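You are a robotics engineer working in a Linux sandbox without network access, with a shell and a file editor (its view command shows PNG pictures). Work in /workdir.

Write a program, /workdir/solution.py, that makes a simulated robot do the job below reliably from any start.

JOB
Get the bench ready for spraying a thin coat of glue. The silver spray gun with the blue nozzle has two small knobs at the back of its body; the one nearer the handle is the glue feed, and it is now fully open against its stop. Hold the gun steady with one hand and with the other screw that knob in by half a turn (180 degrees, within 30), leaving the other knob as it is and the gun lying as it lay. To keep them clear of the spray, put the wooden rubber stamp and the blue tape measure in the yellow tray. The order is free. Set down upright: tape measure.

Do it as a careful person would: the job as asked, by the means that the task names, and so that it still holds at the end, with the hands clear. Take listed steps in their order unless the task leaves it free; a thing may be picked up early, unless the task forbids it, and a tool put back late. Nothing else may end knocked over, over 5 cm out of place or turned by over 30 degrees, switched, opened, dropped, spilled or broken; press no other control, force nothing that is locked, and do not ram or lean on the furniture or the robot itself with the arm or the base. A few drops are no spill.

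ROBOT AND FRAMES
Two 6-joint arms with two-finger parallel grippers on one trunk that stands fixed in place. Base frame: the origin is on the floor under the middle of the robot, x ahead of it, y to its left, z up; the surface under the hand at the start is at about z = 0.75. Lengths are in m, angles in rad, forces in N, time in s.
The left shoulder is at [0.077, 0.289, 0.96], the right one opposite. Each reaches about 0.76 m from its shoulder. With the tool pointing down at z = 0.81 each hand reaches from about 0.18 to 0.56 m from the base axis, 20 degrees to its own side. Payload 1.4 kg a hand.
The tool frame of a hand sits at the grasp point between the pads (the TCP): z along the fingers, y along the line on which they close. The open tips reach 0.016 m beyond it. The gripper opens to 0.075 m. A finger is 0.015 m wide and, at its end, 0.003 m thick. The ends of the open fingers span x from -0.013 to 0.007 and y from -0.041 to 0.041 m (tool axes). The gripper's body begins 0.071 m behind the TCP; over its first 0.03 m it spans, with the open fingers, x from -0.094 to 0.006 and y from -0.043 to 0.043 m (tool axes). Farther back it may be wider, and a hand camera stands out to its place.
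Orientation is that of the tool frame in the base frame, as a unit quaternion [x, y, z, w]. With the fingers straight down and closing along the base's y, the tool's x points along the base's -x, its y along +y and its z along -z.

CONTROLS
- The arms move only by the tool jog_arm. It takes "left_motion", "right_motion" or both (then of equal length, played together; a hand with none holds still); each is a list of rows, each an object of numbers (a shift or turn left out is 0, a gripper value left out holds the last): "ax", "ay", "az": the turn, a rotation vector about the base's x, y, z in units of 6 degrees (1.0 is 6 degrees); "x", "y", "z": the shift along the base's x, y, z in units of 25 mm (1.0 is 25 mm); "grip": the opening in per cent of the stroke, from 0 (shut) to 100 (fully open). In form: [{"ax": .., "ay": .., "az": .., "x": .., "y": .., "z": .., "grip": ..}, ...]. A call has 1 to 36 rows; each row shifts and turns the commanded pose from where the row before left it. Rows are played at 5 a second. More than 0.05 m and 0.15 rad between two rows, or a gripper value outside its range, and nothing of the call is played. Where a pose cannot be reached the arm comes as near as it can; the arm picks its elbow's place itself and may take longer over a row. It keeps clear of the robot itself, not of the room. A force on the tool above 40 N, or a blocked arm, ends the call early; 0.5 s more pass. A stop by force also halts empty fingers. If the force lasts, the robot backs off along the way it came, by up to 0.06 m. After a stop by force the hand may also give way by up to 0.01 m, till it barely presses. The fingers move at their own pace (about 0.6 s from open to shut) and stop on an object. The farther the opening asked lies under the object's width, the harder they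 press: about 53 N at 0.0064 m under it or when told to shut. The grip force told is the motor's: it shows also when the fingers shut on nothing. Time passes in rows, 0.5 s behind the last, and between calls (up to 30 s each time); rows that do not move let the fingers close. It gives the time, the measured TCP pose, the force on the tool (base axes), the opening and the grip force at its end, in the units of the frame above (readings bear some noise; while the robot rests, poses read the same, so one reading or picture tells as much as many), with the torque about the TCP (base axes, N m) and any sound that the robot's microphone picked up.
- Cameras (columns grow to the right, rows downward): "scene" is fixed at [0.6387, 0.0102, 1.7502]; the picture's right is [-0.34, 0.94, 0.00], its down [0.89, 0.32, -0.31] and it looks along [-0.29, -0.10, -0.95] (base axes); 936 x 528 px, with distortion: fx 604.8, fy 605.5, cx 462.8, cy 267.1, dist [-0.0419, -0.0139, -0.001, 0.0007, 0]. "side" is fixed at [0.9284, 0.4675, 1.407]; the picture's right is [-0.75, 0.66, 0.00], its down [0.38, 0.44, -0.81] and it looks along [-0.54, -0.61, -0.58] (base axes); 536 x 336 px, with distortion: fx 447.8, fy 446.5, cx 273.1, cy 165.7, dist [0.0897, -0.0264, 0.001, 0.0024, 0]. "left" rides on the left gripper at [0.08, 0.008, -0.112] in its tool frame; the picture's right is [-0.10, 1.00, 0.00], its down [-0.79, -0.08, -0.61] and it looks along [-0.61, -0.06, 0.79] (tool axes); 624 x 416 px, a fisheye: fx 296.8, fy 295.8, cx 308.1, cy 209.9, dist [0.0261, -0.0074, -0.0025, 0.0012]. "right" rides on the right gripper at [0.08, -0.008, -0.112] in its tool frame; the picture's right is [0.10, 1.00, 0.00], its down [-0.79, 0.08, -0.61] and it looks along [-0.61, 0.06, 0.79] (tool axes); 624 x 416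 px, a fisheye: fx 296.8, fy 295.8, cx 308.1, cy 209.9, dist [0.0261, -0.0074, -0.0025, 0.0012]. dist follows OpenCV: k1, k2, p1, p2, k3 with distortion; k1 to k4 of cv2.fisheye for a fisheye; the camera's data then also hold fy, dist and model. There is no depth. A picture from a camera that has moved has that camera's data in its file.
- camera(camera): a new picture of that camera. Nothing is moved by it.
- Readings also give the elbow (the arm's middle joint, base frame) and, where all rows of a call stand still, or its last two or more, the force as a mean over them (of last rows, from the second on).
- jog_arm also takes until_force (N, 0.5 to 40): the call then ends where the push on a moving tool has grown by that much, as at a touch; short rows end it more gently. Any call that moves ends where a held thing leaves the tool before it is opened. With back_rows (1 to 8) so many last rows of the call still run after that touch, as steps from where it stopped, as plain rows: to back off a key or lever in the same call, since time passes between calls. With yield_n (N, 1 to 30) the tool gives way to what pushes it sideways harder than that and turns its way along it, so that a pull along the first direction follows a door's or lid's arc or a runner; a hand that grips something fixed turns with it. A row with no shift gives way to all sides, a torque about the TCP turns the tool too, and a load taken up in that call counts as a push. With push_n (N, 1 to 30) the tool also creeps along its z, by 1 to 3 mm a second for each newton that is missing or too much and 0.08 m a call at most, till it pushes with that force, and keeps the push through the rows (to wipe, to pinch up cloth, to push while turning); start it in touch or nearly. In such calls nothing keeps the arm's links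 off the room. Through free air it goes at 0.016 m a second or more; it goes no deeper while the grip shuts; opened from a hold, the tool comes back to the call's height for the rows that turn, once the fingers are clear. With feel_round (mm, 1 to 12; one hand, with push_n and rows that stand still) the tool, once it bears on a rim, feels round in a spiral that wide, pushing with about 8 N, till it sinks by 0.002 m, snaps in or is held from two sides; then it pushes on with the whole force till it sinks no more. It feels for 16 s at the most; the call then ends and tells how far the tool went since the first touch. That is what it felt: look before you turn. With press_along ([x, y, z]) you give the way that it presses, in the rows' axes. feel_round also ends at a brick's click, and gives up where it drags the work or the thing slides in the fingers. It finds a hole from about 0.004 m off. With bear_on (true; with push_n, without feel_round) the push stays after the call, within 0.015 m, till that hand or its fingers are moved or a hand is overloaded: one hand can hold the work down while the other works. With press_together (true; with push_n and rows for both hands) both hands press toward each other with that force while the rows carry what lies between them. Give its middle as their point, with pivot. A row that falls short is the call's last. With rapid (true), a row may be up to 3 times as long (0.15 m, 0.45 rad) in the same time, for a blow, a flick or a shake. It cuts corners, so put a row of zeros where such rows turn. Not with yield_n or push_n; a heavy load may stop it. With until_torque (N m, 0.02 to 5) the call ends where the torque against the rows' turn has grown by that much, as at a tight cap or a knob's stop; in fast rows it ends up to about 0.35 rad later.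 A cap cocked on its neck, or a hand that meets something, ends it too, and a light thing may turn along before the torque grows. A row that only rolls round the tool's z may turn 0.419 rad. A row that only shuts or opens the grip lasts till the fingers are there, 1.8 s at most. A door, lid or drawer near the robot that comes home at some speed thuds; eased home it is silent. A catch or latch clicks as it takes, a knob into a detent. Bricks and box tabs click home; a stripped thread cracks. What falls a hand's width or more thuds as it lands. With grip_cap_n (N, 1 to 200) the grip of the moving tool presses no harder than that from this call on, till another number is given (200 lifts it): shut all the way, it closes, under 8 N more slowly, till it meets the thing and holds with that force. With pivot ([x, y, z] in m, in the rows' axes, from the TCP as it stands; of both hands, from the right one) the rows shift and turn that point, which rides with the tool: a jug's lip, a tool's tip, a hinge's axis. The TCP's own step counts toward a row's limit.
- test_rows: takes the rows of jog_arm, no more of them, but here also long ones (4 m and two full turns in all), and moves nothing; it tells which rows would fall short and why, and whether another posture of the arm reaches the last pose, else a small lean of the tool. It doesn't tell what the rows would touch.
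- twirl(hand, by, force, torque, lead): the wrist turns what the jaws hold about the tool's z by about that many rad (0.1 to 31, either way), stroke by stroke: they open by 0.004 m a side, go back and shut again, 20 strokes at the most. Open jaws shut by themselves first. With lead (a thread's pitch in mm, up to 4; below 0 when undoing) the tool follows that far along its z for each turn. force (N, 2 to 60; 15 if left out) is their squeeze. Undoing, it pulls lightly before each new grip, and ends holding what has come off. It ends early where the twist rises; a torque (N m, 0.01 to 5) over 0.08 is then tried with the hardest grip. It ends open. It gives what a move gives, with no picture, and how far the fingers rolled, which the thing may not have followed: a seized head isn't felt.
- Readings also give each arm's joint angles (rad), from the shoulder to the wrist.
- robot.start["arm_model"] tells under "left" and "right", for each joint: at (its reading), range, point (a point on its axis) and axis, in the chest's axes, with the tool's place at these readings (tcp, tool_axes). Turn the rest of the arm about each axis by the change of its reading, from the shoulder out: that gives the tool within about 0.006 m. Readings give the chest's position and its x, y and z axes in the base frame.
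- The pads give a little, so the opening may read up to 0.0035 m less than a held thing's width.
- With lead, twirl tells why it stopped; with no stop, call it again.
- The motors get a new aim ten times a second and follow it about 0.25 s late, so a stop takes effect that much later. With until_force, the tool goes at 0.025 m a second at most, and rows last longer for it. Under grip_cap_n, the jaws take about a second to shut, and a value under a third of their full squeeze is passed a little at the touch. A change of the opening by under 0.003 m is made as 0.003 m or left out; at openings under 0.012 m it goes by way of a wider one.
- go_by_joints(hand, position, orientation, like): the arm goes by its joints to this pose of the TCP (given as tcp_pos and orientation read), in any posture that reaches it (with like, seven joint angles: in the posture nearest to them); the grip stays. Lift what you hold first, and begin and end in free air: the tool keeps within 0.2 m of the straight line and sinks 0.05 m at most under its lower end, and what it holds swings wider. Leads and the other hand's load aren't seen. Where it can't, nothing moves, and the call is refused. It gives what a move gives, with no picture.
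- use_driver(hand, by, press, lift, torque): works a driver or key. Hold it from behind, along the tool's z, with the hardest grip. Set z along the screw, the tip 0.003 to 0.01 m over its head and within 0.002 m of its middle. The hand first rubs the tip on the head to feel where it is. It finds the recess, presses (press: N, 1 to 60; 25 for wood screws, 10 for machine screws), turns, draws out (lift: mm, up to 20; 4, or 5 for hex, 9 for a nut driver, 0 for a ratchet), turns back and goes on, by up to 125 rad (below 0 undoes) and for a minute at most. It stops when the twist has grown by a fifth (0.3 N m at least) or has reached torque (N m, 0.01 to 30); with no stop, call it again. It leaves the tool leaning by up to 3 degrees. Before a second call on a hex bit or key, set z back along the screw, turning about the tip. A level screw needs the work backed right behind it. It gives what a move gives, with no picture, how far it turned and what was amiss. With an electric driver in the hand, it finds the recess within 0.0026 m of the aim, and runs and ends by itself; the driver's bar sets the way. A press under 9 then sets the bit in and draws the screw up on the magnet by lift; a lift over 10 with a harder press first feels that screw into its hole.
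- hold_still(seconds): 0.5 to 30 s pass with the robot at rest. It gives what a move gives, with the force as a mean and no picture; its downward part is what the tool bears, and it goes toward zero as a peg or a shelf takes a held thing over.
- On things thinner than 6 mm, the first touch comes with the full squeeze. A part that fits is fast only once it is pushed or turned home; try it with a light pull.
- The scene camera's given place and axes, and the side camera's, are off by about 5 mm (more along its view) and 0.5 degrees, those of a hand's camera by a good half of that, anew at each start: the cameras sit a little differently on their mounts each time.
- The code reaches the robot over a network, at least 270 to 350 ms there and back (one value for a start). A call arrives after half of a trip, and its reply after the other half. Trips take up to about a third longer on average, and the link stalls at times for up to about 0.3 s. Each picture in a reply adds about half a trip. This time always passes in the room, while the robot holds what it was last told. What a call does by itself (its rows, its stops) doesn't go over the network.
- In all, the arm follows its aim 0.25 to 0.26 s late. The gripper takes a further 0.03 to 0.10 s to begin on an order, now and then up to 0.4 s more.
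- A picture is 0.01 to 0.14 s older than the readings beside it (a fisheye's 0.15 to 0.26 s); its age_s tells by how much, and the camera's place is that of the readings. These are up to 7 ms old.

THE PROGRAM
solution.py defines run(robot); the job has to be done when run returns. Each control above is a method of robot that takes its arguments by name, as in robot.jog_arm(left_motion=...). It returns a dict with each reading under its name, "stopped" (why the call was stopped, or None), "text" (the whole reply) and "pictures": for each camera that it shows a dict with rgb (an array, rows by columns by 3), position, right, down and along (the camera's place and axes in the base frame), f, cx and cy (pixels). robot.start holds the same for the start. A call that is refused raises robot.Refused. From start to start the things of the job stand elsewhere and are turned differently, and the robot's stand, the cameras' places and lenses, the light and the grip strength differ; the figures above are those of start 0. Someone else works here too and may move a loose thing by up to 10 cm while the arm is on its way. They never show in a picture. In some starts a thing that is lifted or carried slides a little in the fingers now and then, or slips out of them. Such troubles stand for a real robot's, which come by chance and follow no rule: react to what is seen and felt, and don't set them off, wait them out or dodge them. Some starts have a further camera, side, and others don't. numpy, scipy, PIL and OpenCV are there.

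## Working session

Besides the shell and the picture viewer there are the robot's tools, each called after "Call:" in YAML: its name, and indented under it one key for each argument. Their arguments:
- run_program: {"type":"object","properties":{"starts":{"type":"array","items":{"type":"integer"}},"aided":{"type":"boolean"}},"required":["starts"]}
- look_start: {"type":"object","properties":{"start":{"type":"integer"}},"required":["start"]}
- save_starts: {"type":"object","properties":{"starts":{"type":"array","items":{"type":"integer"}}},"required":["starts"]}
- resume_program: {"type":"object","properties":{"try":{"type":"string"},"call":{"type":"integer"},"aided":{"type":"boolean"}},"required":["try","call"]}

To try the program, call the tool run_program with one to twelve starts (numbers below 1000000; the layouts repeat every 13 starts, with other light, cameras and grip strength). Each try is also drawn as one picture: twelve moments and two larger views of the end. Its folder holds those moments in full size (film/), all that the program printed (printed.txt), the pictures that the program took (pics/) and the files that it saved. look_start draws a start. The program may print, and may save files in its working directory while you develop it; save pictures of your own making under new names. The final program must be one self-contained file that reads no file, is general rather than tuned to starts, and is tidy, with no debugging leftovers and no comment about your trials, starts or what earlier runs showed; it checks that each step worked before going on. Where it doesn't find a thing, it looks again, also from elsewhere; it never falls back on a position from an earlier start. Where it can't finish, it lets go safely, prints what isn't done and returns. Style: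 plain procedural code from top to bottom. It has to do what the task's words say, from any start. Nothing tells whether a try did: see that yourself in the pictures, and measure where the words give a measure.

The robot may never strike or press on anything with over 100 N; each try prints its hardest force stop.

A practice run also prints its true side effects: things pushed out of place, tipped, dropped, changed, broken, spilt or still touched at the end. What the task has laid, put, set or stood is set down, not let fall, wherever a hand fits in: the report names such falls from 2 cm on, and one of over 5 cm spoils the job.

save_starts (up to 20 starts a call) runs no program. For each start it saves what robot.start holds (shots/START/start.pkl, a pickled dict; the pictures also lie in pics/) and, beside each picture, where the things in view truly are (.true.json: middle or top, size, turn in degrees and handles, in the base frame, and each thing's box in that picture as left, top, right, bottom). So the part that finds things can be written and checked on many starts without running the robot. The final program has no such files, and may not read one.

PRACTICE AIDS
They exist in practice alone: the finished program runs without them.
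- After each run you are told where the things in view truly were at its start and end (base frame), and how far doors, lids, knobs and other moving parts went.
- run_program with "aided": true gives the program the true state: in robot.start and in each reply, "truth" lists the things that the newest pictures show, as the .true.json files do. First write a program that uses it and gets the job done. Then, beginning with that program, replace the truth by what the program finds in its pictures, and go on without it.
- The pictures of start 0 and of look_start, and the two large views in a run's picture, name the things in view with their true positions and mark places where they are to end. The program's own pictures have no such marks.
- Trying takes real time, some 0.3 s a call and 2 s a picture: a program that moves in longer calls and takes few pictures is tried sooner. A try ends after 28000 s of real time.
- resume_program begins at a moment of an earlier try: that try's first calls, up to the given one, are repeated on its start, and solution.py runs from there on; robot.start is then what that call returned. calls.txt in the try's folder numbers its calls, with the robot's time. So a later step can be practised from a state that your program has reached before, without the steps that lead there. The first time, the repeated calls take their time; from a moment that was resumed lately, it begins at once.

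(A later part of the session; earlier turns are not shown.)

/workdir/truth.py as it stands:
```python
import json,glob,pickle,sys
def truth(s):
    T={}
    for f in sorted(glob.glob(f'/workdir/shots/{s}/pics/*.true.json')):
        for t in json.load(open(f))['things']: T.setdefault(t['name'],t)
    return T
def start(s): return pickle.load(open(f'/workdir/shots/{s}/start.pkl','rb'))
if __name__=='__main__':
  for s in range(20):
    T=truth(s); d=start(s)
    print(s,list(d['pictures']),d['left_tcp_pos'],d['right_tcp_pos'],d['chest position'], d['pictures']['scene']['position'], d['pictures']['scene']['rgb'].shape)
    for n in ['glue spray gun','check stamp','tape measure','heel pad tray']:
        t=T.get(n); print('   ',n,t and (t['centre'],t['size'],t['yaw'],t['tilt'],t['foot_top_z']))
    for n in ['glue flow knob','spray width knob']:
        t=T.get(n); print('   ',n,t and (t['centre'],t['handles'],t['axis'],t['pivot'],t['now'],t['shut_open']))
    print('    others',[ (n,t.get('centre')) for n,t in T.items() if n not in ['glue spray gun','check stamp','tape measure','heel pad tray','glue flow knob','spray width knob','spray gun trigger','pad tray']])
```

```bash
cd /workdir; mkdir -p src; cat > src/a_geom.py <<'EOF'
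from types import SimpleNamespace

import cv2
import numpy as np
from scipy.spatial import ConvexHull
from scipy.spatial.transform import Rotation

MM = 0.001
BENCH = 0.75
HANDS = ("left", "right")
X, Y, Z = np.eye(3)


class Unfinished(Exception):
    """A step that cannot be carried through."""


# ---------------------------------------------------------------------- poses
# A pose is a 4 x 4 matrix.

def turn(axis, degrees):
    return Rotation.from_rotvec(np.radians(degrees) * np.asarray(axis)).as_matrix()


def pose(position=(0, 0, 0), rotation=np.eye(3)):
    result = np.eye(4)
    result[:3, :3], result[:3, 3] = rotation, position
    return result


def invert(frame):
    return np.linalg.inv(frame)


def place(frame, points):
    return np.asarray(points) @ frame[:3, :3].T + frame[:3, 3]


def length(vectors):
    return np.linalg.norm(vectors, axis=-1)


def difference(to, start):
    """The shift and the rotation vector, in base axes, that lead from one pose to another."""
    spin = Rotation.from_matrix(to[:3, :3] @ start[:3, :3].T).as_rotvec()
    return np.r_[to[:3, 3] - start[:3, 3], spin]


def advance(start, step):
    return pose(start[:3, 3] + step[:3], Rotation.from_rotvec(step[3:]).as_matrix() @ start[:3, :3])


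def between(start, end, share):
    return advance(start, share * difference(end, start))


def raised(frame, height):
    return pose(height * Z) @ frame


def heading(frame):
    return np.degrees(np.arctan2(frame[1, 0], frame[0, 0]))


def standing(xy, yaw, z=BENCH):
    return pose([xy[0], xy[1], z], turn(Z, yaw))


def tool(position, yaw=0, pitch=0, roll=0):
    """Fingers down, then pitched ahead, rolled to the right and headed along yaw."""
    return pose(position, turn(Z, yaw) @ turn(X, roll) @ turn(Y, 180 - pitch))


# ---------------------------------------------------------------------- pictures

def camera_pose(cam):
    axes = np.stack([cam["right"], cam["down"], cam["along"]], 1)
    return pose(cam["position"], Rotation.from_matrix(axes).as_matrix())


def project(cam, points):
    offset = np.asarray(points) - cam["position"]
    x, y, z = offset @ cam["right"], offset @ cam["down"], offset @ cam["along"]
    k = cam["dist"]
    if cam["model"] == "fisheye":
        r = np.hypot(x, y) + 1e-12
        angle = np.arctan2(r, z)
        scale = angle * np.polyval([k[3], k[2], k[1], k[0], 1], angle ** 2) / r
        u, v = x * scale, y * scale
    else:
        x, y = np.clip(x / z, -1.3, 1.3), np.clip(y / z, -1.3, 1.3)
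        r2 = x * x + y * y
        scale = np.polyval([k[4], k[1], k[0], 1], r2)
        u = x * scale + 2 * k[2] * x * y + k[3] * (r2 + 2 * x * x)
        v = y * scale + 2 * k[3] * x * y + k[2] * (r2 + 2 * y * y)
    return np.stack([cam["f"] * u + cam["cx"], cam["fy"] * v + cam["cy"]], -1)


def sample(image, pixels):
    pixels = pixels.astype(np.float32)
    return cv2.remap(image, pixels[..., 0], pixels[..., 1], cv2.INTER_LINEAR, borderMode=cv2.BORDER_REPLICATE)


def in_view(cam, pixels, margin=3):
    rows, columns = cam["rgb"].shape[:2]
    u, v = pixels[..., 0], pixels[..., 1]
    inside = (u > margin) & (u < columns - 1 - margin) & (v > margin) & (v < rows - 1 - margin)
    if cam["model"] == "fisheye":
        inside &= np.hypot(u - cam["cx"], v - cam["cy"]) < 0.47 * columns
    return inside


def smooth(cam):
    return cv2.GaussianBlur(cam["rgb"].astype(np.float32), (0, 0), 0.7)


def blueness(cam):
    level = np.log(smooth(cam) + 8)
    return level[..., 2] - level[..., 0]


def darkness(cam):
    return -smooth(cam).max(-1) / 250
EOF
cat > src/b_shapes.py <<'EOF'


# ---------------------------------------------------------------------- shapes
# Measures are in mm. A shape has marks (edges and convex parts whose outlines show
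# against the bench in one shade of the picture) and solids (what can hide a mark).

def flat(corners, z):
    return np.array([(x, y, z) for x, y in corners]) * MM


def prism(corners, low, high):
    return np.vstack([flat(corners, low), flat(corners, high)])


def rod(start, end, radius, end_radius=None):
    start, end = np.array(start, float), np.array(end, float)
    axis = (end - start) / length(end - start)
    u = np.cross(axis, Z if abs(axis[2]) < 0.9 else X)
    u /= length(u)
    angles = np.linspace(0, 2 * np.pi, 20, endpoint=False)[:, None]
    ring = np.cos(angles) * u + np.sin(angles) * np.cross(axis, u)
    return np.vstack([start + radius * ring, end + (end_radius or radius) * ring]) * MM


def faces(points, grow=0.0):
    planes = np.unique(ConvexHull(points).equations.round(6), axis=0)
    return planes - [0, 0, 0, grow]


def edge(points, sign=1):
    return SimpleNamespace(points=points, convex=False, sign=sign)


def part(points, sign=1):
    return SimpleNamespace(points=points, convex=True, sign=sign)


def make_shape(shade, marks, solids=(), step=2.5):
    return SimpleNamespace(shade=shade, marks=marks, solids=[faces(s) for s in solids], step=step * MM)


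# A finger: place along the tool's z, thickness there, and x of its far edge.
FINGER = [(16, 2.2, -5.9), (12, 3.2, -9.7), (6, 4.2, -15.2), (0, 5.3, -20.0), (-8, 6.6, -24.9),
          (-16, 8.8, -29.8), (-24, 12.3, -34.7), (-34, 16.5, -41.8), (-45, 21.1, -49.6)]
FINGER_NEAR, FINGER_GAP = 6.5, 0.6


def finger_shape(width):
    half, marks = width / MM / 2, []
    for side in (-1, 1):
        outer = [(FINGER_NEAR, side * (half + thick), z) for z, thick, _ in FINGER[::-1]]
        inner = [(x, side * (half + FINGER_GAP), z) for z, _, x in [(16, 0, FINGER_NEAR)] + FINGER]
        marks.append(edge(np.array(outer + inner) * MM))
    return make_shape(darkness, marks, step=1.5)


def gripper_solids(frame, width):
    """Both fingers and the gripper's body, a little enlarged."""
    half = width / MM / 2
    corners = [(7, 16, 3), (-6, 16, 3), (7, 0, 6), (-21, 0, 6), (7, -60, 27), (-70, -60, 27)]
    solids = [np.array([(x, side * (half + out * thick), z) for x, z, thick in corners for out in (0, 1)]) * MM
              for side in (-1, 1)]
    solids.append(prism([(10, -45), (10, 45), (-94, 45), (-94, -45)], -100, -60))
    return [faces(place(frame, solid), 3 * MM) for solid in solids]


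def gun_shape():
    """The gun on its side: x along the glue knob's axis to the nozzle, y to the hook, z up."""
    body = [(9, -13.4), (9, 30.9), (46.2, 30.9), (67.1, 18.9), (91, 12), (91, -13.4)]
    back = [(10.9, -14.1), (12, -41.9), (-4.4, -80.4), (-16.9, -132)]
    front = [(42.7, -14.8), (36.8, -41.9), (25.1, -80.4), (15.6, -128.5)]
    nozzle = rod((124.8, 0, 0), (135.8, 0, 0), 19)
    marks = [edge(flat([(64, -13.4)] + body[:4], 7.8)), edge(flat(back + front[::-1], 8.1)), part(nozzle),
             part(rod((33.7, 46.5, 0), (57.8, 47.3, 0), 3.2)),
             part(rod((-3.8, -141.8, 0), (-4.7, -149, 0), 7.2), -1),
             part(rod((110, -27.4, 0), (110.7, -39.2, 0), 8.4), -1)]
    solids = [prism(body[:4] + [(67.1, -13.4)], -7.8, 7.8), prism(body[3:] + [(67.1, -13.4)], -7.8, 7.8),
              rod((91, 0, 0), (124.8, 0, 0), 12, 14.5), nozzle,
              rod((-21.3, 0, 0), (-12.5, 0, 0), 9.3), rod((-11.5, 20.7, 0), (-3, 20.7, 0), 9.2)]
    solids += [prism([back[i], back[i + 1], front[i + 1], front[i]], -8.1, 8.1) for i in range(3)]
    return make_shape(blueness, marks, solids)


GUN = gun_shape()
EOF
cat > src/c_fit.py <<'EOF'


# ---------------------------------------------------------------------- fitting a shape to a picture

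def hidden(eye, points, solids, slack=0.0):
    ray = points - eye
    result = np.zeros(len(points), bool)
    for planes in solids:
        rate = ray @ planes[:, :3].T
        crossing = -(planes[:, :3] @ eye + planes[:, 3]) / np.where(abs(rate) < 1e-12, 1e-12, rate)
        enter = np.where(rate < 0, crossing, 0).max(1)
        leave = np.minimum(np.where(rate >= 0, crossing, 1).min(1), 1)
        result |= (leave - enter) * length(ray) > slack
    return result


def outline(cam, shape, frame, blockers=()):
    """Points on the visible marks, with the way across the edge in which the shade rises."""
    points, tangents = [], []
    for mark in shape.marks:
        pixels = project(cam, place(frame, mark.points)).astype(np.float32)
        order = np.arange(len(pixels))
        if mark.convex:
            order = cv2.convexHull(pixels, returnPoints=False).ravel()
            order = np.r_[order, order[0]]
        if cv2.contourArea(pixels[order], oriented=True) * mark.sign < 0:
            order = order[::-1]
        sides = np.diff(mark.points[order], axis=0)
        ends = np.cumsum(length(sides))
        stations = np.arange(shape.step / 2, ends[-1], shape.step)
        side = np.searchsorted(ends, stations)
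        tangents.append(sides[side] / length(sides[side])[:, None])
        points.append(mark.points[order[side + 1]] - (ends[side] - stations)[:, None] * tangents[-1])
    points, tangents = np.vstack(points), np.vstack(tangents)
    pixels = project(cam, place(frame, points))
    along = project(cam, place(frame, points + shape.step * tangents)) - pixels
    span = length(along) + 1e-9
    along /= span[:, None]
    facing = ~hidden(place(invert(frame), cam["position"]), points, shape.solids, 2 * MM)
    seen = facing & in_view(cam, pixels) & ~hidden(cam["position"], place(frame, points), blockers)
    return SimpleNamespace(points=points[seen], pixels=pixels[seen], along=along[seen],
                           across=along[seen, ::-1] * [-1, 1], weight=np.minimum(span[seen] / 3, 1),
                           share=span[seen].sum() / span[facing].sum())


def edge_offsets(image, marks, reach):
    """How far across each point the picture's edge lies, in pixels, and how strong it is."""
    steps = np.arange(-reach - 1, reach + 1.01, 0.5)
    lines = marks.pixels[:, None] + steps[:, None] * marks.across[:, None]
    profile = np.mean([sample(image, lines + k * marks.along[:, None]) for k in (-1.5, 0, 1.5)], 0)
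    rise, steps = profile[:, 4:] - profile[:, :-4], steps[2:-2]
    best = (np.maximum(rise, 0) * np.exp(-(steps / reach) ** 2)).argmax(1)
    strength = rise[np.arange(len(best)), best]
    peak = np.maximum(rise - strength[:, None] / 2, 0) * (abs(steps - steps[best, None]) <= 1.5)
    return (peak * steps).sum(1) / (peak.sum(1) + 1e-9), strength


def refine(cam, shape, frame, spread, blockers=(), reaches=(10, 7, 5, 4, 3, 3), prior=None):
    """Pulls the pose onto the picture's edges; spread says how far it may stray from prior."""
    image = shape.shade(cam)
    prior = frame if prior is None else prior
    stiffness = np.diag(1 / np.square(spread))
    for reach in reaches:
        marks = outline(cam, shape, frame, blockers)
        if len(marks.points) < 12:
            return SimpleNamespace(frame=frame, support=0.0, share=0.0)
        offset, strength = edge_offsets(image, marks, reach)
        moved = [project(cam, place(advance(frame, 1e-5 * way), marks.points)) for way in np.eye(6)]
        slope = np.stack([((m - marks.pixels) * marks.across).sum(1) / 1e-5 for m in moved], 1)
        trust = np.clip(strength / 0.12, 0, 1) ** 2 * marks.weight
        step = np.zeros(6)
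        for scale in (reach / 2, reach / 3, reach / 4, reach / 4):
            weight = trust / (1 + ((offset - slope @ step) / scale) ** 2) ** 2 / (reach / 3) ** 2
            step = np.linalg.solve(slope.T @ (slope * weight[:, None]) + stiffness,
                                   slope.T @ (weight * offset) - stiffness @ difference(frame, prior))
        frame = advance(frame, step)
    support = trust[abs(offset - slope @ step) < 1.2].sum() / marks.weight.sum()
    return SimpleNamespace(frame=frame, support=support, share=marks.share)


def about_eye(cam, frame, axis, degrees):
    return pose(cam["position"], turn(axis, degrees)) @ pose(-cam["position"]) @ frame


def variants(cam, frame, rolls=(-6, -3, 0, 3, 6), depths=(-0.1, -0.05, 0, 0.05, 0.1)):
    """The pose turned about the line of sight and shifted along it."""
    ray = frame[:3, 3] - cam["position"]
    return [pose(depth * ray) @ about_eye(cam, frame, ray / length(ray), roll) for roll in rolls for depth in depths]


def match(cam, shape, frames, span, blockers=(), blur=2.0):
    """Slides each of the poses across the picture, by up to span pixels; gives the best and its score."""
    rise_v, rise_u = np.gradient(cv2.GaussianBlur(shape.shade(cam), (0, 0), blur))
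    rise = np.dstack([rise_u, rise_v])
    rise /= length(rise)[..., None] + 0.02
    shifts = np.mgrid[-span:span + 1:blur, -span:span + 1:blur].reshape(2, -1).T
    best_score, best, shift = -1.0, frames[0], np.zeros(2)
    for frame in frames:
        marks = outline(cam, shape, frame, blockers)
        if len(marks.points) < 12:
            continue
        pixels = marks.pixels + shifts[:, None]
        agreement = (sample(rise, pixels) * marks.across).sum(-1) * in_view(cam, pixels)
        scores = agreement @ marks.weight / marks.weight.sum()
        if scores.max() > best_score:
            best_score, best, shift = scores.max(), frame, shifts[scores.argmax()]
    axes = np.stack([cam["down"], cam["right"]])
    origin = project(cam, best[:3, 3])
    rates = np.stack([project(cam, about_eye(cam, best, axis, 1)[:3, 3]) - origin for axis in axes], 1)
    return about_eye(cam, best, np.linalg.solve(rates, shift) @ axes, 1), best_score
EOF
cat > src/d_motion.py <<'EOF'


# ---------------------------------------------------------------------- the arms

JOINTS = [0, 1, 3, 4, 5, 6]
# How far a joint trails its command when it turns down, and when it turns up (rad).
FRICTION = np.array([[-3, -13, -12, -6, -4, -3], [3, 13, 3, 6, 4, 3]]) * 0.001


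def make_rig(robot):
    rig = SimpleNamespace(robot=robot, reading=robot.start, arms={})
    chest = pose(robot.start["chest position"], np.array(robot.start["chest axes"]).T)
    for hand in HANDS:
        model = robot.start["arm_model"][hand]
        axes, points, at, limits = (np.array(model[key])[JOINTS] for key in ("axis", "point", "at", "range"))
        rig.arms[hand] = SimpleNamespace(
            chest=chest, axes=axes / length(axes)[:, None], points=points, at=at, limits=limits,
            tool=pose(model["tcp"], Rotation.from_matrix(np.array(model["tool_axes"]).T).as_matrix()),
            command=tcp(rig, hand), lag=FRICTION.copy(), fingers=np.eye(4),
            mount=invert(camera_pose(robot.start["pictures"][hand])) @ tcp(rig, hand))
    return rig


def tcp(rig, hand):
    return pose(rig.reading[hand + "_tcp_pos"], Rotation.from_quat(rig.reading[hand + "_orientation"]).as_matrix())


def opening(rig, hand):
    return rig.reading[hand + "_grip_width"]


def forward(arm, angles):
    """The tool's pose at these joint angles, and how each joint moves it."""
    frame, axes, points = arm.chest, [], []
    for axis, point, angle in zip(arm.axes, arm.points, angles - arm.at):
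        axes.append(frame[:3, :3] @ axis)
        points.append(place(frame, point))
        rotation = turn(axis, np.degrees(angle))
        frame = frame @ pose(point - rotation @ point, rotation)
    frame = frame @ arm.tool
    return frame, np.c_[np.cross(axes, frame[:3, 3] - points), axes].T


def inverse(arm, target, angles):
    """Joint angles for a pose, from a posture near it; None where it is out of reach."""
    for _ in range(30):
        frame, rates = forward(arm, angles)
        error = difference(target, frame)
        if length(error) < 2e-5:
            return angles
        step = np.linalg.solve(rates.T @ rates + 1e-5 * np.eye(6), rates.T @ error)
        step *= min(1, 0.4 / abs(step).max())
        angles = np.clip(angles + step, arm.limits[:, 0] + 0.015, arm.limits[:, 1] - 0.015)
    return None


def posture(rig, hand):
    read = np.array(rig.reading[hand + "_joint angles"])[JOINTS]
    exact = inverse(rig.arms[hand], tcp(rig, hand), read)
    return read if exact is None else exact


def reachable(rig, hand, target):
    return inverse(rig.arms[hand], target, rig.arms[hand].at) is not None


def drive(rig, hand, goals, grip=None, **options):
    """Leads the joints through the goals, one a row, making up for their friction and learning it."""
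    arm = rig.arms[hand]
    start = last = posture(rig, hand)
    aims = []
    for goal in goals:
        way = np.sign(goal - last) * (abs(goal - last) > 2e-4)
        aims.append(goal + arm.lag.mean(0) + way * (arm.lag[1] - arm.lag[0]) / 2)
        last = goal
    aims += [aims[-1], aims[-1], last + arm.lag.mean(0)]
    rows = []
    for aim in aims:
        command = forward(arm, aim)[0]
        step = difference(command, arm.command)
        rows.append(dict(zip(("x", "y", "z", "ax", "ay", "az"),
                             np.r_[step[:3] / 0.025, np.degrees(step[3:]) / 6].tolist())))
        arm.command = command
    if grip is not None:
        rows[0]["grip"] = percent(grip)
    rig.reading = rig.robot.jog_arm(**{hand + "_motion": rows}, **options)
    if rig.reading["stopped"]:
        arm.command = forward(arm, posture(rig, hand) + arm.lag.mean(0))[0]
        return False
    short = (last - posture(rig, hand)) * (way != 0)
    arm.lag += short * np.where(abs(last - start) > 0.05, 1, [way < 0, way > 0])
    return True


def percent(width):
    return float(np.clip(width / 0.075 * 100, 0, 100))


def follow(rig, hand, path, count, grip=None, **options):
    """Runs along path(0..1) in about count rows, easing in and out."""
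    goals, angles = [], posture(rig, hand)
    for share in (1 - np.cos(np.pi * np.arange(1, count + 1) / count)) / 2:
        angles = inverse(rig.arms[hand], path(share), angles)
        if angles is None:
            raise Unfinished(f"the {hand} hand cannot reach where it has to go")
        goals.append(angles)
    return all(drive(rig, hand, goals[i:i + 33], grip, **options) for i in range(0, count, 33))


def move(rig, hand, target, grip=None, speed=0.1, **options):
    """A straight move; speed is in m/s."""
    start = tcp(rig, hand)
    step = difference(target, start)
    seconds = max(length(step[:3]), 0.3 * length(step[3:])) / speed
    return follow(rig, hand, lambda share: between(start, target, share), int(5 * seconds) + 2, grip, **options)


def settle(rig, hand, target, tolerance=0.6 * MM):
    """Nudges the joints until the reading agrees with the target."""
    arm = rig.arms[hand]
    weights = np.array([1, 1, 1, 0.04, 0.04, 0.04])
    reluctance = np.diag(np.square([0.02, 0.08, 0.04, 0.02, 0.02, 0.01]))
    for _ in range(8):
        error = difference(target, tcp(rig, hand)) * weights
        if length(error[:3]) < tolerance and length(error[3:]) < 2 * tolerance:
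            return True
        angles = posture(rig, hand)
        rates = forward(arm, angles)[1] * weights[:, None]
        step = np.linalg.solve(rates.T @ rates + reluctance, rates.T @ error)
        step[abs(step) * length(rates.T) < tolerance / 3] = 0
        if not drive(rig, hand, [angles + step / 2, angles + step]):
            break
    return False


def set_grip(rig, hand, width, force=200):
    rows = [{"grip": percent(width)}, {}, {}]
    rig.reading = rig.robot.jog_arm(**{hand + "_motion": rows}, grip_cap_n=force)
    return opening(rig, hand)


def look(rig, camera):
    return rig.robot.camera(camera=camera)["pictures"][camera]


def fingers_pose(rig, hand, cam):
    """Where the fingers are in the frame of the hand camera's data."""
    return camera_pose(cam) @ rig.arms[hand].mount @ rig.arms[hand].fingers


def calibrate(rig, hand, cam):
    """Finds how the hand's camera sits against the open fingers."""
    nominal = camera_pose(cam) @ rig.arms[hand].mount
    found = refine(cam, finger_shape(opening(rig, hand)), nominal, [3 * MM] * 3 + [1e-4] * 3,
                   reaches=(16, 12, 10, 8, 6, 4, 3, 3, 3))
    if found.support > 0.6:
        rig.arms[hand].fingers = invert(nominal) @ found.frame
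    return found.support > 0.6
EOF
cat > dev.py <<'EOF'


# ---- development hooks
import pickle as _pk, time as _tm
np.set_printoptions(precision=1, suppress=True, linewidth=200, formatter={'float': lambda x: '%5.1f' % x})
LOG = []
_look, _refine, _drive, _run = look, refine, drive, run
VERBOSE = False
def look(rig, camera):
    cam = _look(rig, camera); cam['n'] = len(LOG)
    LOG.append(dict(cam=cam, name=camera, reading={k: v for k, v in rig.reading.items() if k != 'pictures'}, fits=[]))
    return cam
def refine(cam, shape, frame, spread, blockers=(), *a, **k):
    r = _refine(cam, shape, frame, spread, blockers, *a, **k)
    if 'n' in cam:
        m = outline(cam, shape, r.frame, blockers)
        LOG[cam['n']]['fits'].append(dict(frame=r.frame, support=r.support, share=r.share, pixels=m.pixels, start=frame, shade=shape.shade.__name__, blockers=blockers))
    return r
def drive(rig, hand, goals, grip=None, **o):
    q0 = posture(rig, hand); ok = _drive(rig, hand, goals, grip, **o)
    odd = [k for k in rig.reading if any(w in k for w in ('reach', 'clear', 'short', 'sound', 'heard'))]
    if VERBOSE or odd or not ok:
        e = difference(forward(rig.arms[hand], goals[-1])[0], tcp(rig, hand))
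        print('   t%.0f' % rig.reading['clock'], hand[0], len(goals), 'ask', np.clip((goals[-1] - q0) * 1000, -99, 99), 'short', (goals[-1] - posture(rig, hand)) * 1000, 'mm', e[:3] * 1000, 'F', np.array(rig.reading[hand + '_contact_force']), rig.reading['stopped'] or '', [(k, rig.reading[k]) for k in odd] or '')
    return ok
def run(robot):
    try: _run(robot)
    finally: _pk.dump(LOG, open('log.pkl', 'wb'))
EOF
cat > x1.py <<'EOF'


KNOB_CORNER = np.array([-5.9, 0, 16]) * MM
def knob_pose(roll, back=0.0, up=0.0):
    return pose(rotation=turn(X, roll)) @ tool(np.array([-17 - back, 0, -1 + up]) * MM, 0, 26) @ pose(-KNOB_CORNER)
def hook_pose(back=0.0):
    return tool(np.array([45, 47, 0]) * MM, 0, 4, -50) @ pose(np.array([-3, 0, -10 - back]) * MM * [-1, 1, 1])
WIDE = [0.012] * 3 + [0.06] * 3
NEAR = [0.004] * 3 + [0.015] * 3
def sight(rig, hand, gun, wide=False, extra=()):
    cam = look(rig, hand); f = fingers_pose(rig, hand, cam)
    bl = gripper_solids(f, opening(rig, hand)) + list(extra)
    if wide: gun, sc = match(cam, GUN, variants(cam, gun), 45, bl)
    r = refine(cam, GUN, gun, WIDE if wide else NEAR, bl)
    rel = invert(r.frame) @ f
    print('pic', cam['n'], hand, 'support %.2f share %.2f' % (r.support, r.share), 'moved', difference(r.frame, gun) * 1000)
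    return r.frame, rel
def servo(rig, hand, gun, wanted, tol, speed=0.05, grip=None):
    for k in range(4):
        target = gun @ wanted @ invert(rig.arms[hand].fingers)
        if k == 0: move(rig, hand, target, grip, speed)
        settle(rig, hand, target, tol * 0.7)
        gun, rel = sight(rig, hand, gun)
        e = difference(rel, wanted)
        print('  servo err', e[:3] * 1000, np.degrees(e[3:]))
        if length(e[:3]) < tol: break
    return gun, rel
def run(robot):
    global VERBOSE
    rig = make_rig(robot); VERBOSE = True
    G = pose([0.537, -0.107, 0.765], turn(Z, 21) @ turn(Y, -4))
    move(rig, 'right', tool([0.36, -0.22, 0.93], 10, 15))
    move(rig, 'left', tool([0.45, 0.08, 0.93], 21, 15, -35))
    print(calibrate(rig, 'left', look(rig, 'left')), rig.arms['left'].fingers[:3, 3] * 1000)
    move(rig, 'left', G @ hook_pose(70))
    gl, rel = sight(rig, 'left', G, True)
    gl, rel = servo(rig, 'left', gl, hook_pose(20), 2 * MM, grip=0.018)
    gl, rel = servo(rig, 'left', gl, hook_pose(0), 1.5 * MM, 0.03)
    print('hook width', set_grip(rig, 'left', 0, 25), rig.reading['left_grip_force'])
    gl, rel = sight(rig, 'left', gl)
    print(calibrate(rig, 'right', look(rig, 'right')), rig.arms['right'].fingers[:3, 3] * 1000)
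    move(rig, 'right', G @ knob_pose(0, 25, 45))
    gr, rel = sight(rig, 'right', G, True)
    ga, rel = servo(rig, 'right', gr, knob_pose(20, 12, 8), 1.5 * MM, grip=0.024)
    gb, rel = servo(rig, 'right', ga, knob_pose(-20, 12, 8), 1.5 * MM)
    print('a-b', difference(ga, gb) * 1000)
    gb, rel = servo(rig, 'right', gb, knob_pose(-20), 0.8 * MM, 0.02)
    sight(rig, 'left', gl)
    print('knob width', set_grip(rig, 'right', 0, 20), rig.reading['right_grip_force'])
    gb2, rel0 = sight(rig, 'right', gb)
    F = invert(rig.arms['right'].fingers)
    follow(rig, 'right', lambda s: between(gb, ga, s) @ knob_pose(-20 + 40 * s) @ F, 15)
    ga, rel1 = sight(rig, 'right', ga)
    print('width', opening(rig, 'right'), 'turned', np.degrees(difference(rel1, rel0)[3:]), 'err', difference(rel1, knob_pose(20)) * 1000)
    sight(rig, 'left', gl)
    set_grip(rig, 'right', 0.024)
    ga, rel1 = sight(rig, 'right', ga)
    move(rig, 'right', ga @ knob_pose(20, 12, 8) @ F, speed=0.03)
    look(rig, 'side') if 'side' in robot.start['pictures'] else 0
EOF
cat src/[a-d]_*.py x1.py dev.py > solution.py; python3 - <<'EOF'
exec(open('/workdir/solution.py').read())
from truth import start
class R: start=start(7)
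rig=make_rig(R)
G = pose([0.537, -0.107, 0.765], turn(Z, 21) @ turn(Y, -4))
for h,T in [('left',G@hook_pose(70)),('left',G@hook_pose(0)),('left',tool([0.45, 0.08, 0.93], 21, 15, -35)),('right',tool([0.36, -0.22, 0.93], 10, 15)),('right',G@knob_pose(0,25,45)),('right',G@knob_pose(-20)),('right',G@knob_pose(20))]:
    q=inverse(rig.arms[h],T,rig.arms[h].at); print(h,T[:3,3]*1000,None if q is None else np.degrees(q))
for h in HANDS: print(calibrate(rig,h,R.start['pictures'][h]),rig.arms[h].fingers[:3,3]*1000)
EOF
```

```text
left [528.9   5.5 818.6] [ 20.3  49.5  90.3  -2.7  60.1  53.3]
left [555.5 -41.5 774.1] [ 24.1  63.5  74.1  -2.1  62.8  56.5]
left [450.0  80.0 930.0] [ 19.9  16.6 106.1  22.1  75.6  50.2]
right [360.0 -220.0 930.0] [ 14.9   5.2 110.0  49.9  91.3   4.8]
right [482.8 -127.8 816.9] [ 22.3  32.6 103.8  13.7  90.6   1.1]
right [507.7 -114.3 773.1] [ 30.1  45.6  94.9  10.9 112.5  -0.7]
right [510.4 -121.2 773.1] [ 14.2  45.1  96.1   9.5  68.7   2.9]
True [  2.3   2.3  -5.2]
True [ -3.2   3.2   7.7]
```

Call:
run_program:
  starts: [7]

```text
start 7: the program crashed; ended at 150 s after 88 calls; force stops 1, the hardest at 40 N; side effects: glue knob is still touched; glue gun is still touched; picture: runs/006_start7/film.png
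truly, at the start (base frame, m): glue spray gun middle [0.618, -0.128, 0.771], turned 21.0 degrees; glue flow knob middle [0.527, -0.111, 0.765], turned to 360.0 degrees (shut 0.0, open 360.0); check stamp middle [0.307, -0.232, 0.789], turned -124.0 degrees; pad tray top [0.314, -0.051, 0.754], turned -145.0 degrees; tape measure middle [0.469, 0.133, 0.783], turned 50.0 degrees; heel pad tray middle [0.314, -0.051, 0.77], turned -145.0 degrees; spray width knob middle [0.527, -0.088, 0.765], turned to 180.0 degrees (shut 0.0, open 180.0); spray gun trigger middle [0.624, -0.126, 0.771], turned to -0.0 degrees (shut 0.0, open 16.0); crumpled film scrap middle [0.718, -0.259, 0.755]; blue crate lid middle [0.658, -0.495, 0.757], turned -90.0 degrees; woven sack of foam blanks middle [0.708, -0.491, 0.824], turned -89.0 degrees
truly, at the end (base frame, m): glue spray gun middle [0.618, -0.127, 0.771], turned 20.0 degrees; glue flow knob middle [0.528, -0.109, 0.765], turned to 360.0 degrees (shut 0.0, open 360.0); check stamp middle [0.307, -0.232, 0.789], turned -124.0 degrees; pad tray top [0.314, -0.051, 0.754], turned -145.0 degrees; tape measure middle [0.469, 0.133, 0.783], turned 50.0 degrees; spray width knob middle [0.528, -0.087, 0.765], turned to 180.0 degrees (shut 0.0, open 180.0); spray gun trigger middle [0.624, -0.125, 0.771], turned to -0.0 degrees (shut 0.0, open 16.0); heel pad tray middle [0.314, -0.051, 0.77], turned -145.0 degrees; medium foam insole middle [0.696, 0.176, 0.755], turned -179.0 degrees; medium foam insole middle [0.7, 0.179, 0.758], turned -180.0 degrees; crumpled film scrap middle [0.718, -0.259, 0.755]; rubber band middle [0.784, -0.178, 0.756], turned -75.0 degrees; rubber band middle [0.827, -0.181, 0.756], turned -75.0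 degrees; blue crate lid middle [0.658, -0.495, 0.757], turned -90.0 degrees; medium foam insole middle [0.872, 0.268, 0.763], turned 173.0 degrees; woven sack of foam blanks middle [0.708, -0.491, 0.824], turned -89.0 degrees
truly, parts that move: glue flow knob turns from 0 (shut) to 360 (open) degrees: 360 at the start, 360 to 360 on the way, 360 at the end; spray width knob turns from 0 (shut) to 180 (open) degrees: 180 at the start, 180 to 180 on the way, 180 at the end; spray gun trigger turns from 0 (shut) to 16 (open) degrees: -0 at the start, -0 to -0 on the way, -0 at the end
.5  -6.5  -5.0  -0.0] mm [  0.9  -0.7  -2.4] F [ -8.6   0.1  13.8]  
   t142 r 2 ask [ -3.5   5.9   0.5  -8.1  -3.2   0.0] short [ -2.9   3.4   6.6 -15.2  -1.3   1.4] mm [  0.6  -0.9  -2.2] F [ -4.4   2.4  15.2]  
   t144 r 2 ask [ -2.9   5.1   1.9  -8.5   0.0   3.5] short [ -2.0   8.7  -7.8   3.8  -0.4   1.6] mm [  0.8  -0.5  -2.2] F [-13.0   0.3  15.9]  
   t146 r 2 ask [ -2.2   6.0   0.0  -6.8  -2.5   0.0] short [ -6.5   9.3  14.7 -52.6  -9.1  12.2] mm [  4.3   1.2  -4.6] F [  1.1   2.4   4.6] stopped in row 4 (right hand): the force on the tool passed its limit at 40 N (the readings are from after the stop); the commanded pose is now the measured one 
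pic 18 right support 0.84 share 0.50 moved [ -0.1   0.4   2.0  -2.1  -0.3   0.5]
  servo err [ -3.7   0.3   4.0] [ -0.6   1.2   0.9]
pic 19 left support 0.30 share 0.65 moved [  2.3  -1.1  -0.5 -15.3  13.9  -9.9]
knob width 0.0158 16.1
pic 20 right support 0.81 share 0.48 moved [  0.2   1.0  -0.3  -0.9  -5.3   2.4]
Traceback (most recent call last):
  File "solution.py", line 561, in run
    try: _run(robot)
         ~~~~^^^^^^^
  File "solution.py", line 527, in run
    follow(rig, 'right', lambda s: between(gb, ga, s) @ knob_pose(-20 + 40 * s) @ F, 15)
    ~~~~~~^^^^^^^^^^^^^^^^^^^^^^^^^^^^^^^^^^^^^^^^^^^^^^^^^^^^^^^^^^^^^^^^^^^^^^^^^^^^^^
  File "solution.py", line 424, in follow
    return all(drive(rig, hand, goals[i:i + 33], grip, **options) for i in range(0, count, 33))
  File "solution.py", line 424, in <genexpr>
    return all(drive(rig, hand, goals[i:i + 33], grip, **options) for i in range(0, count, 33))
               ~~~~~^^^^^^^^^^^^^^^^^^^^^^^^^^^^^^^^^^^^^^^^^^^^^
  File "solution.py", line 554, in drive
    q0 = posture(rig, hand); ok = _drive(rig, hand, goals, grip, **o)
                                  ~~~~~~^^^^^^^^^^^^^^^^^^^^^^^^^^^^^
  File "solution.py", line 403, in drive
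    rig.reading = rig.robot.jog_arm(**{hand + "_motion": rows}, **options)
                  ~~~~~~~~~~~~~~~~~^^^^^^^^^^^^^^^^^^^^^^^^^^^^^^^^^^^^^^^
Refused: row 2 steps farther than a row can; nothing moved
```

```bash
cd /workdir; cut -c1-210 runs/006_start7/printed.txt | head -130
```

```text
   t2 r 6 ask [ 92.3 -99.0  99.0 -99.0  29.1 -87.1] short [  2.8   3.2   1.3   1.9   2.0  -4.3] mm [ -1.0   0.1  -1.3] F [  1.0   0.7   1.0]  
   t7 l 13 ask [-99.0 -15.0  99.0 -99.0 -99.0  99.0] short [  0.3  -1.8   8.5  -7.3   0.3   4.4] mm [ -0.8   0.1  -1.3] F [  0.6   0.5   0.3]  
True [  2.2   2.3  -5.1]
   t10 l 9 ask [  7.5  99.0 -99.0 -99.0 -99.0  57.4] short [  1.9   8.0 -13.4  10.0  -0.4  -2.4] mm [  0.7  -1.4  -1.1] F [  0.2   0.2  -0.8]  
pic 1 left support 0.67 share 1.00 moved [  4.7  -0.3  -3.9 -23.8 -29.4 -45.2]
   t14 l 7 ask [ 37.1  99.0 -99.0   7.6 -45.5 -17.5] short [ -0.5   2.4  -2.7   2.1  -5.7  -0.4] mm [ -0.5  -0.2  -0.3] F [ -3.7   1.3   0.9]  
pic 2 left support 0.57 share 0.75 moved [  1.2   6.0   0.6   5.8 -12.0  -2.7]
  servo err [ -1.9  -6.3  -0.7] [  0.1   0.6   0.4]
   t17 l 2 ask [-11.2  -4.2   2.4   8.6 -12.9 -20.1] short [ -1.6  -4.4   2.3  -2.1  -2.7  -4.3] mm [  0.5   0.5   2.0] F [ -2.4   0.7   0.1]  
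   t19 l 2 ask [ -1.8  -3.6   0.0   0.0  -3.9   0.0] short [  0.8  -4.1   6.5  -3.3   5.5   6.2] mm [ -0.2   0.2   0.3] F [ -0.2  -0.2  -0.5]  
pic 3 left support 0.55 share 0.82 moved [  1.3   0.2   0.1  -2.0  -2.0   1.4]
  servo err [ -0.4  -1.5   0.6] [ -0.1   0.6  -0.5]
   t22 l 5 ask [ 21.3  65.5 -79.6  -3.5  26.0  21.1] short [  2.5  -1.2   7.2  -4.9   5.6   4.7] mm [ -1.2  -0.5  -1.4] F [  0.0  -0.5  -0.2]  
   t23 l 2 ask [  2.2   0.0   2.3   0.0   3.5   0.0] short [  1.6  -1.1   3.1  -0.9   4.4  -0.5] mm [ -0.5  -0.2  -0.7] F [ -5.9   3.2   1.0]  
   t25 l 2 ask [  1.4   0.0   2.0   0.0   3.5   0.0] short [  1.1   0.8  -1.1   5.4   3.3  -1.3] mm [ -0.6  -0.0  -1.1] F [ -1.1   2.0   0.1]  
   t27 l 2 ask [  1.2   0.0   1.6   2.6   3.7   0.0] short [  1.1  -0.5   4.5  -2.7   3.6   0.9] mm [ -0.7   0.0  -1.2] F [ -4.8   2.1   1.6]  
   t29 l 2 ask [  1.1   0.0   2.1   0.0   3.5   0.0] short [  0.5  -0.1   4.4  -5.5   1.9  -0.7] mm [ -0.3   0.1  -0.9] F [ -7.2   3.3   1.7]  
   t31 l 2 ask [  0.6   0.0   2.4   0.0   2.3   0.0] short [ -0.0   3.2  -4.3   7.4  -1.7  -7.1] mm [ -0.7   0.3  -1.4] F [  1.2  -0.3   0.6]  
   t33 l 2 ask [  0.0   1.1   1.7   0.0   0.0   0.0] short [  1.3  -0.0  -0.4   6.3   4.6   0.1] mm [ -0.7   0.1  -1.0] F [ -4.5   2.1   1.3]  
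   t34 l 2 ask [  1.3   0.0   0.9   2.0   4.0   0.0] short [  0.7  -0.4   3.3  -3.3   2.4  -0.7] mm [ -0.3  -0.0  -0.7] F [ -6.2   3.2   1.6]  
   t36 l 2 ask [  0.8   0.0   1.2   0.0   2.6   0.0] short [ -0.2   4.1  -8.8  11.4  -2.9  -7.3] mm [ -0.3   0.0  -0.8] F [ -1.4   0.7   1.3]  
pic 4 left support 0.49 share 0.81 moved [ -3.0   0.8   0.3   6.1   9.3  -4.4]
  servo err [  3.1  -2.7   0.8] [ -0.6  -0.2   0.7]
   t39 l 2 ask [  0.0  -2.5   1.3  15.5  -6.6 -13.2] short [ -0.3   1.4  -7.8  19.4  -0.9  -6.7] mm [ -1.0   0.6  -0.7] F [ -3.2   1.9   1.5]  
   t41 l 2 ask [  0.0  -1.0  -1.3  11.5   0.0   0.0] short [ -0.9   0.6  -0.5   4.8  -4.0  -1.9] mm [ -0.8   0.5  -0.5] F [  0.4   1.4   0.9]  
   t42 l 2 ask [  0.0   0.0  -1.1   7.4   0.0  -7.4] short [ -0.1  -0.4   3.2   0.8   1.4   4.2] mm [ -0.7   0.4  -0.9] F [ -0.8   2.0   0.5]  
   t44 l 2 ask [  0.0   0.0   0.0   5.8   0.0   0.0] short [  0.1  -0.5   0.8   4.4   0.5  -1.9] mm [ -0.7   0.4  -0.6] F [ -1.5   1.5   0.6]  
   t46 l 2 ask [  0.0   0.0   0.0   5.3   0.0   0.0] short [ -0.4  -1.0   4.3  -1.7  -0.6   1.4] mm [ -0.7   0.4  -0.5] F [ -2.3   1.5   0.0]  
pic 5 left support 0.51 share 0.80 moved [ -0.6   0.5   0.1   1.7  -3.3   3.3]
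  servo err [  1.4  -2.5   0.4] [ -0.3   0.0  -0.2]
   t49 l 2 ask [ -1.5  -2.4   2.9   6.8   0.0   0.0] short [ -1.2  -1.5   1.1   6.9  -0.2  -3.7] mm [ -0.7   1.1  -0.4] F [  0.1   1.1   0.4]  
   t50 l 2 ask [ -1.1  -2.1   2.4   5.5   0.0   0.0] short [ -0.9  -1.5   5.9  -6.7   0.2   0.9] mm [ -0.0   0.6  -0.3] F [ -1.2   1.0  -0.2]  
pic 6 left support 0.52 share 0.78 moved [  0.0   0.2   0.6   0.3  -2.1  -0.8]
  servo err [  0.4  -1.7   0.4] [  0.1   0.5  -0.0]
pic 7 left support 0.52 share 0.78 moved [ -0.5   0.7   0.3   1.4  -1.2   1.1]
  servo err [  0.8  -2.5  -0.1] [ -0.0   0.6  -0.1]
hook width 0.0077 35.9
pic 8 left support 0.55 share 0.64 moved [  0.1  -0.5  -0.1  -1.6  -0.6  -3.3]
True [ -3.4   3.2   7.9]
   t58 r 11 ask [ 99.0  99.0 -99.0 -99.0  -9.1 -67.1] short [ -2.2  -7.2   6.1  -2.4  -1.7   2.2] mm [ -0.3  -0.8   1.6] F [  0.0   0.3   0.7]  
pic 10 right support 0.67 share 0.82 moved [ -2.4   2.3  -1.2 -55.7   0.8 -24.3]
   t64 r 14 ask [-99.0  99.0 -20.0 -99.0 -99.0  99.0] short [ -3.0   6.5  -2.5  -5.1  -8.2   6.1] mm [  0.7   0.2  -1.2] F [  0.8   0.7   0.6]  
   t66 r 2 ask [ -1.3   4.1   0.9  -8.4  -2.6   6.9] short [ -2.1   0.5  -8.9   6.7   5.5  -1.0] mm [  2.6  -1.3   1.4] F [ -4.5  -0.6   0.1]  
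   t67 r 2 ask [ -3.6   0.0  -4.5   0.0   0.0   0.0] short [  1.0   1.0   4.0   1.7   1.3  -4.2] mm [ -2.0  -0.4  -1.9] F [  1.8   0.4   1.2]  
   t69 r 2 ask [  1.0   1.9   1.4   4.6   2.4   0.0] short [  1.8  -2.4  -0.4  -1.8   6.0  -0.2] mm [  1.0   0.2   1.0] F [  2.1   1.3   0.1]  
   t71 r 2 ask [  1.0  -1.0  -2.7   0.0   3.1   0.0] short [ -0.8  -1.4  -1.1   1.5  -0.7  -3.3] mm [  0.5  -0.3   0.8] F [ -1.4  -0.4   0.0]  
pic 11 right support 0.90 share 0.39 moved [ -1.3  -3.5   2.9  -6.6 -18.2  -4.5]
  servo err [  2.5   3.3  -3.1] [  1.1   0.9  -0.3]
   t73 r 2 ask [ -5.9 -11.5   3.3  14.6   0.0 -20.1] short [ -0.4  -7.2   3.6  -0.2   0.8 -10.7] mm [  0.2  -0.7   2.0] F [ -2.7  -0.3   0.4]  
   t75 r 2 ask [  0.0  -7.7   3.3   0.0   0.0 -11.4] short [ -0.7   0.9  -3.8   2.6  -1.1   4.4] mm [  0.7   0.2   0.6] F [ -1.5   0.8  -0.4]  
pic 12 right support 0.88 share 0.40 moved [  0.5  -0.4   0.0   1.1  -7.3  -3.3]
  servo err [ -0.1   0.6   0.2] [  0.5   1.2   0.8]
   t82 r 23 ask [ 99.0   2.4 -48.7  78.0  99.0 -29.3] short [  4.1  -0.8  -3.5   4.9   4.3   1.7] mm [ -0.3   1.4   1.2] F [ -1.6  -0.3  -0.7]  
   t84 r 2 ask [  4.0  -1.4  -1.9   2.7   3.6   0.0] short [ -0.2  -1.8   2.0  -4.4   1.3  -0.1] mm [  0.5  -0.0   0.7] F [  1.4   1.1  -1.1]  
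pic 13 right support 0.89 share 0.50 moved [ -2.6   4.4  -6.7  13.9  -6.2  -4.4]
  servo err [  2.1  -4.3   7.3] [ -0.6   0.8   0.5]
   t86 r 2 ask [  6.8  10.0  10.9 -23.7  -5.7  20.1] short [ -0.5   0.5  -2.1   2.1   0.3   3.2] mm [  0.3   0.0   0.2] F [  1.2   0.3  -0.9]  
pic 14 right support 0.84 share 0.50 moved [ -0.9   0.3   0.1   3.4  -8.1  -3.5]
  servo err [  0.7  -0.5   0.9] [  0.3   1.0   0.3]
a-b [  3.4  -4.7   6.6 -17.3  14.3   7.8]
   t89 r 5 ask [ -7.5  45.0 -45.8 -15.5   5.7  -4.2] short [ -3.6   8.2   2.7 -14.9  -1.8  -3.0] mm [  1.3  -1.1  -3.4] F [  1.2  -0.1   0.7]  
   t91 r 2 ask [ -4.8   6.8   4.0 -15.1  -5.4   0.0] short [ -0.7   1.5   2.4  -1.4  -5.9   1.6] mm [ -0.9   0.2  -1.6] F [ -2.2  -1.0   0.3]  
   t93 r 2 ask [  0.0   2.3   2.1  -2.1  -3.2   0.0] short [  0.3   2.4   4.1  -4.2  -3.6  -1.7] mm [ -1.1   0.1  -2.1] F [  4.4   2.6   0.3]  
   t95 r 2 ask [  0.4   2.7   3.0  -2.6  -3.7   0.0] short [  1.6   2.7   1.3  -0.3  -2.4   3.0] mm [ -1.2   0.7  -1.8] F [  0.2   0.8   0.6]  
   t96 r 2 ask [  1.5   2.4   2.3  -1.7  -2.7   0.0] short [ -2.4   1.9   1.9  -1.0  -3.8   0.9] mm [ -0.4  -0.9  -1.5] F [  0.8   0.1  -0.2]  
   t98 r 2 ask [ -2.2   2.0   1.9  -1.3  -3.1   0.0] short [  1.6   2.0   2.3  -1.2  -1.4   0.9] mm [ -1.2   0.5  -1.5] F [  2.6   2.4   1.1]  
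   t100 r 2 ask [  1.4   1.9   2.1  -0.9  -2.0   0.0] short [ -2.3   0.7   3.6  -1.9  -5.5  -0.4] mm [ -0.7  -0.8  -1.4] F [ -0.4  -0.2   1.8]  
   t102 r 2 ask [ -1.8   1.4   2.2   0.0  -3.9   0.0] short [  1.0   2.7  -0.8   3.5   0.1   4.1] mm [ -1.0   0.1  -1.4] F [ -2.8   0.0   0.6]  
   t104 r 2 ask [  0.6   1.7   1.6   0.0  -1.5   4.8] short [ -1.3   0.0   2.6  -0.9  -4.9   1.6] mm [ -0.7  -0.2  -1.0] F [ -4.0  -2.8   2.8]  
pic 15 right support 0.80 share 0.52 moved [  1.6  -0.6  -1.2   5.2  -4.0  -4.4]
  servo err [  0.6   1.9   3.6] [ -0.2   0.1   0.5]
   t106 r 2 ask [ -4.6   4.4   2.5  -9.3  -6.5   4.7] short [ -3.6   5.0   0.2  -5.4  -6.5   6.2] mm [  0.5  -0.3  -2.3] F [  2.6   2.3   3.2]  
   t108 r 2 ask [ -3.7   4.4   2.0  -8.0  -6.7   5.6] short [ -2.9   4.1   2.6  -8.6  -7.5   2.4] mm [  0.3  -0.0  -2.3] F [ -0.8   1.2   2.6]  
   t110 r 2 ask [ -2.9   4.3   2.1  -7.9  -7.3   0.0] short [ -1.9   5.8   0.5  -6.6  -4.3   2.4] mm [  0.3  -0.0  -2.5] F [ -0.9   1.1   3.6]  
   t112 r 2 ask [ -2.3   5.0   2.1  -8.6  -5.7   4.4] short [ -1.5   5.6   0.7  -7.0  -3.4   4.8] mm [  0.3   0.2  -2.4] F [ -2.7   0.5   4.0]  
   t114 r 2 ask [ -1.7   5.1   1.8  -8.4  -4.2   4.4] short [ -0.9   3.5   4.7 -12.1  -2.5  -0.4] mm [  0.3   0.1  -2.0] F [ -4.7   0.0   7.0]  
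   t115 r 2 ask [ -0.9   4.4   2.1  -8.5  -2.3   0.0] short [  0.0   8.1  -7.0   3.4   1.9   5.6] mm [  0.4   0.2  -2.0] F [ -5.4  -1.9   6.7]  
   t117 r 2 ask [ -0.5   5.3   0.0  -6.6   0.0   3.7] short [ -0.6   5.1   1.6  -9.8  -2.3  -4.8] mm [  0.6   0.2  -2.0] F [ -2.4   1.0   6.5]  
   t119 r 2 ask [ -0.5   5.6   0.7  -8.0  -2.0  -3.9] short [ -1.7   4.1   0.7  -6.1  -3.4   6.2] mm [  0.4   0.2  -1.8] F [ -2.6  -0.1   6.9]  
pic 16 right support 0.81 share 0.52 moved [  0.8  -1.4  -1.3   0.4   0.9  -3.4]
  servo err [  0.4   1.7   3.7] [  0.1  -0.2   0.7]
   t122 r 2 ask [ -5.1   7.2   1.3 -10.3  -4.5   6.0] short [ -4.1   7.2   0.6  -9.0  -2.8   4.4] mm [  1.0  -1.0  -2.9] F [ -3.2   0.9   7.3]  
   t123 r 2 ask [ -4.2   7.0   1.0  -9.6  -3.1   4.3] short [ -2.7   6.1   2.8 -12.0   0.3   4.1] mm [  0.9  -0.8  -2.6] F [ -8.4  -2.1   8.5]  
   t125 r 2 ask [ -2.9   6.6   1.3  -9.8   0.0   4.4] short [ -2.5   7.3  -2.2  -5.2  -0.3  -1.0] mm [  1.0  -0.8  -2.3] F [ -6.8   0.3   9.5]  
   t127 r 2 ask [ -2.4   6.5   0.0  -8.6   0.0   0.0] short [ -3.8   0.8  12.1 -22.7  -4.2   0.3] mm [  0.8  -0.9  -2.1] F [ -4.9   1.9  10.3]  
   t129 r 2 ask [ -3.1   4.6   2.4  -9.4  -1.9   0.0] short [ -2.4   4.8   1.8  -7.9   0.4   6.5] mm [  0.6  -0.8  -2.1] F [ -6.5  -0.3  10.4]  
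   t131 r 2 ask [ -2.5   4.5   2.4  -8.7   0.0   7.5] short [ -1.9   4.0   3.0 -10.0  -1.3   1.6] mm [  0.6  -0.4  -1.9] F [ -7.6   1.3  12.0]  
   t132 r 2 ask [ -1.8   4.3   2.3  -8.9   0.0   0.0] short [ -3.0   4.1   1.6  -8.0  -2.1   1.9] mm [  0.8  -0.7  -1.8] F [-10.8  -1.5  11.9]  
   t134 r 2 ask [ -2.8   4.1   1.9  -8.6  -2.5   3.9] short [ -1.7   4.4   1.4  -7.6  -0.1   4.5] mm [  0.6  -0.4  -1.9] F [ -8.2   0.2  12.7]  
pic 17 right support 0.82 share 0.52 moved [  0.1  -0.6  -0.9   1.2   0.0  -2.0]
  servo err [  0.7   1.6   3.5] [  0.1   0.1   0.5]
   t137 r 2 ask [ -3.5   5.6   3.1 -10.8  -2.0   5.4] short [ -3.0   6.9   0.1  -7.8  -2.0  -0.5] mm [  0.9  -0.9  -2.6] F [ -7.8   0.5  13.1]  
   t139 r 2 ask [ -3.1   6.0   2.4 -11.0  -2.4   0.0] short [ -2.0   7.2  -3.0  -2.5   1.8   3.3] mm [  0.7  -0.8  -2.2] F [ -8.2   0.5  14.9]  
   t140 r 2 ask [ -2.3   5.8   1.0  -8.0   0.0   0.0] short [ -3.9   6.0  -0.5  -6.5  -5.0  -0.0] mm [  0.9  -0.7  -2.4] F [ -8.6   0.1  13.8]  
   t142 r 2 ask [ -3.5   5.9   0.5  -8.1  -3.2   0.0] short [ -2.9   3.4   6.6 -15.2  -1.3   1.4] mm [  0.6  -0.9  -2.2] F [ -4.4   2.4  15.2]  
   t144 r 2 ask [ -2.9   5.1   1.9  -8.5   0.0   3.5] short [ -2.0   8.7  -7.8   3.8  -0.4   1.6] mm [  0.8  -0.5  -2.2] F [-13.0   0.3  15.9]  
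   t146 r 2 ask [ -2.2   6.0   0.0  -6.8  -2.5   0.0] short [ -6.5   9.3  14.7 -52.6  -9.1  12.2] mm [  4.3   1.2  -4.6] F [  1.1   2.4   4.6] stopped in row 4 (right hand): the force on the tool passed its lim
pic 18 right support 0.84 share 0.50 moved [ -0.1   0.4   2.0  -2.1  -0.3   0.5]
  servo err [ -3.7   0.3   4.0] [ -0.6   1.2   0.9]
pic 19 left support 0.30 share 0.65 moved [  2.3  -1.1  -0.5 -15.3  13.9  -9.9]
knob width 0.0158 16.1
pic 20 right support 0.81 share 0.48 moved [  0.2   1.0  -0.3  -0.9  -5.3   2.4]
Traceback (most recent call last):
  File "solution.py", line 561, in run
    try: _run(robot)
         ~~~~^^^^^^^
  File "solution.py", line 527, in run
    follow(rig, 'right', lambda s: between(gb, ga, s) @ knob_pose(-20 + 40 * s) @ F, 15)
    ~~~~~~^^^^^^^^^^^^^^^^^^^^^^^^^^^^^^^^^^^^^^^^^^^^^^^^^^^^^^^^^^^^^^^^^^^^^^^^^^^^^^
  File "solution.py", line 424, in follow
    return all(drive(rig, hand, goals[i:i + 33], grip, **options) for i in range(0, count, 33))
  File "solution.py", line 424, in <genexpr>
    return all(drive(rig, hand, goals[i:i + 33], grip, **options) for i in range(0, count, 33))
               ~~~~~^^^^^^^^^^^^^^^^^^^^^^^^^^^^^^^^^^^^^^^^^^^^^
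  File "solution.py", line 554, in drive
    q0 = posture(rig, hand); ok = _drive(rig, hand, goals, grip, **o)
                                  ~~~~~~^^^^^^^^^^^^^^^^^^^^^^^^^^^^^
  File "solution.py", line 403, in drive
    rig.reading = rig.robot.jog_arm(**{hand + "_motion": rows}, **options)
                  ~~~~~~~~~~~~~~~~~^^^^^^^^^^^^^^^^^^^^^^^^^^^^^^^^^^^^^^^
Refused: row 2 steps farther than a row can; nothing moved
```

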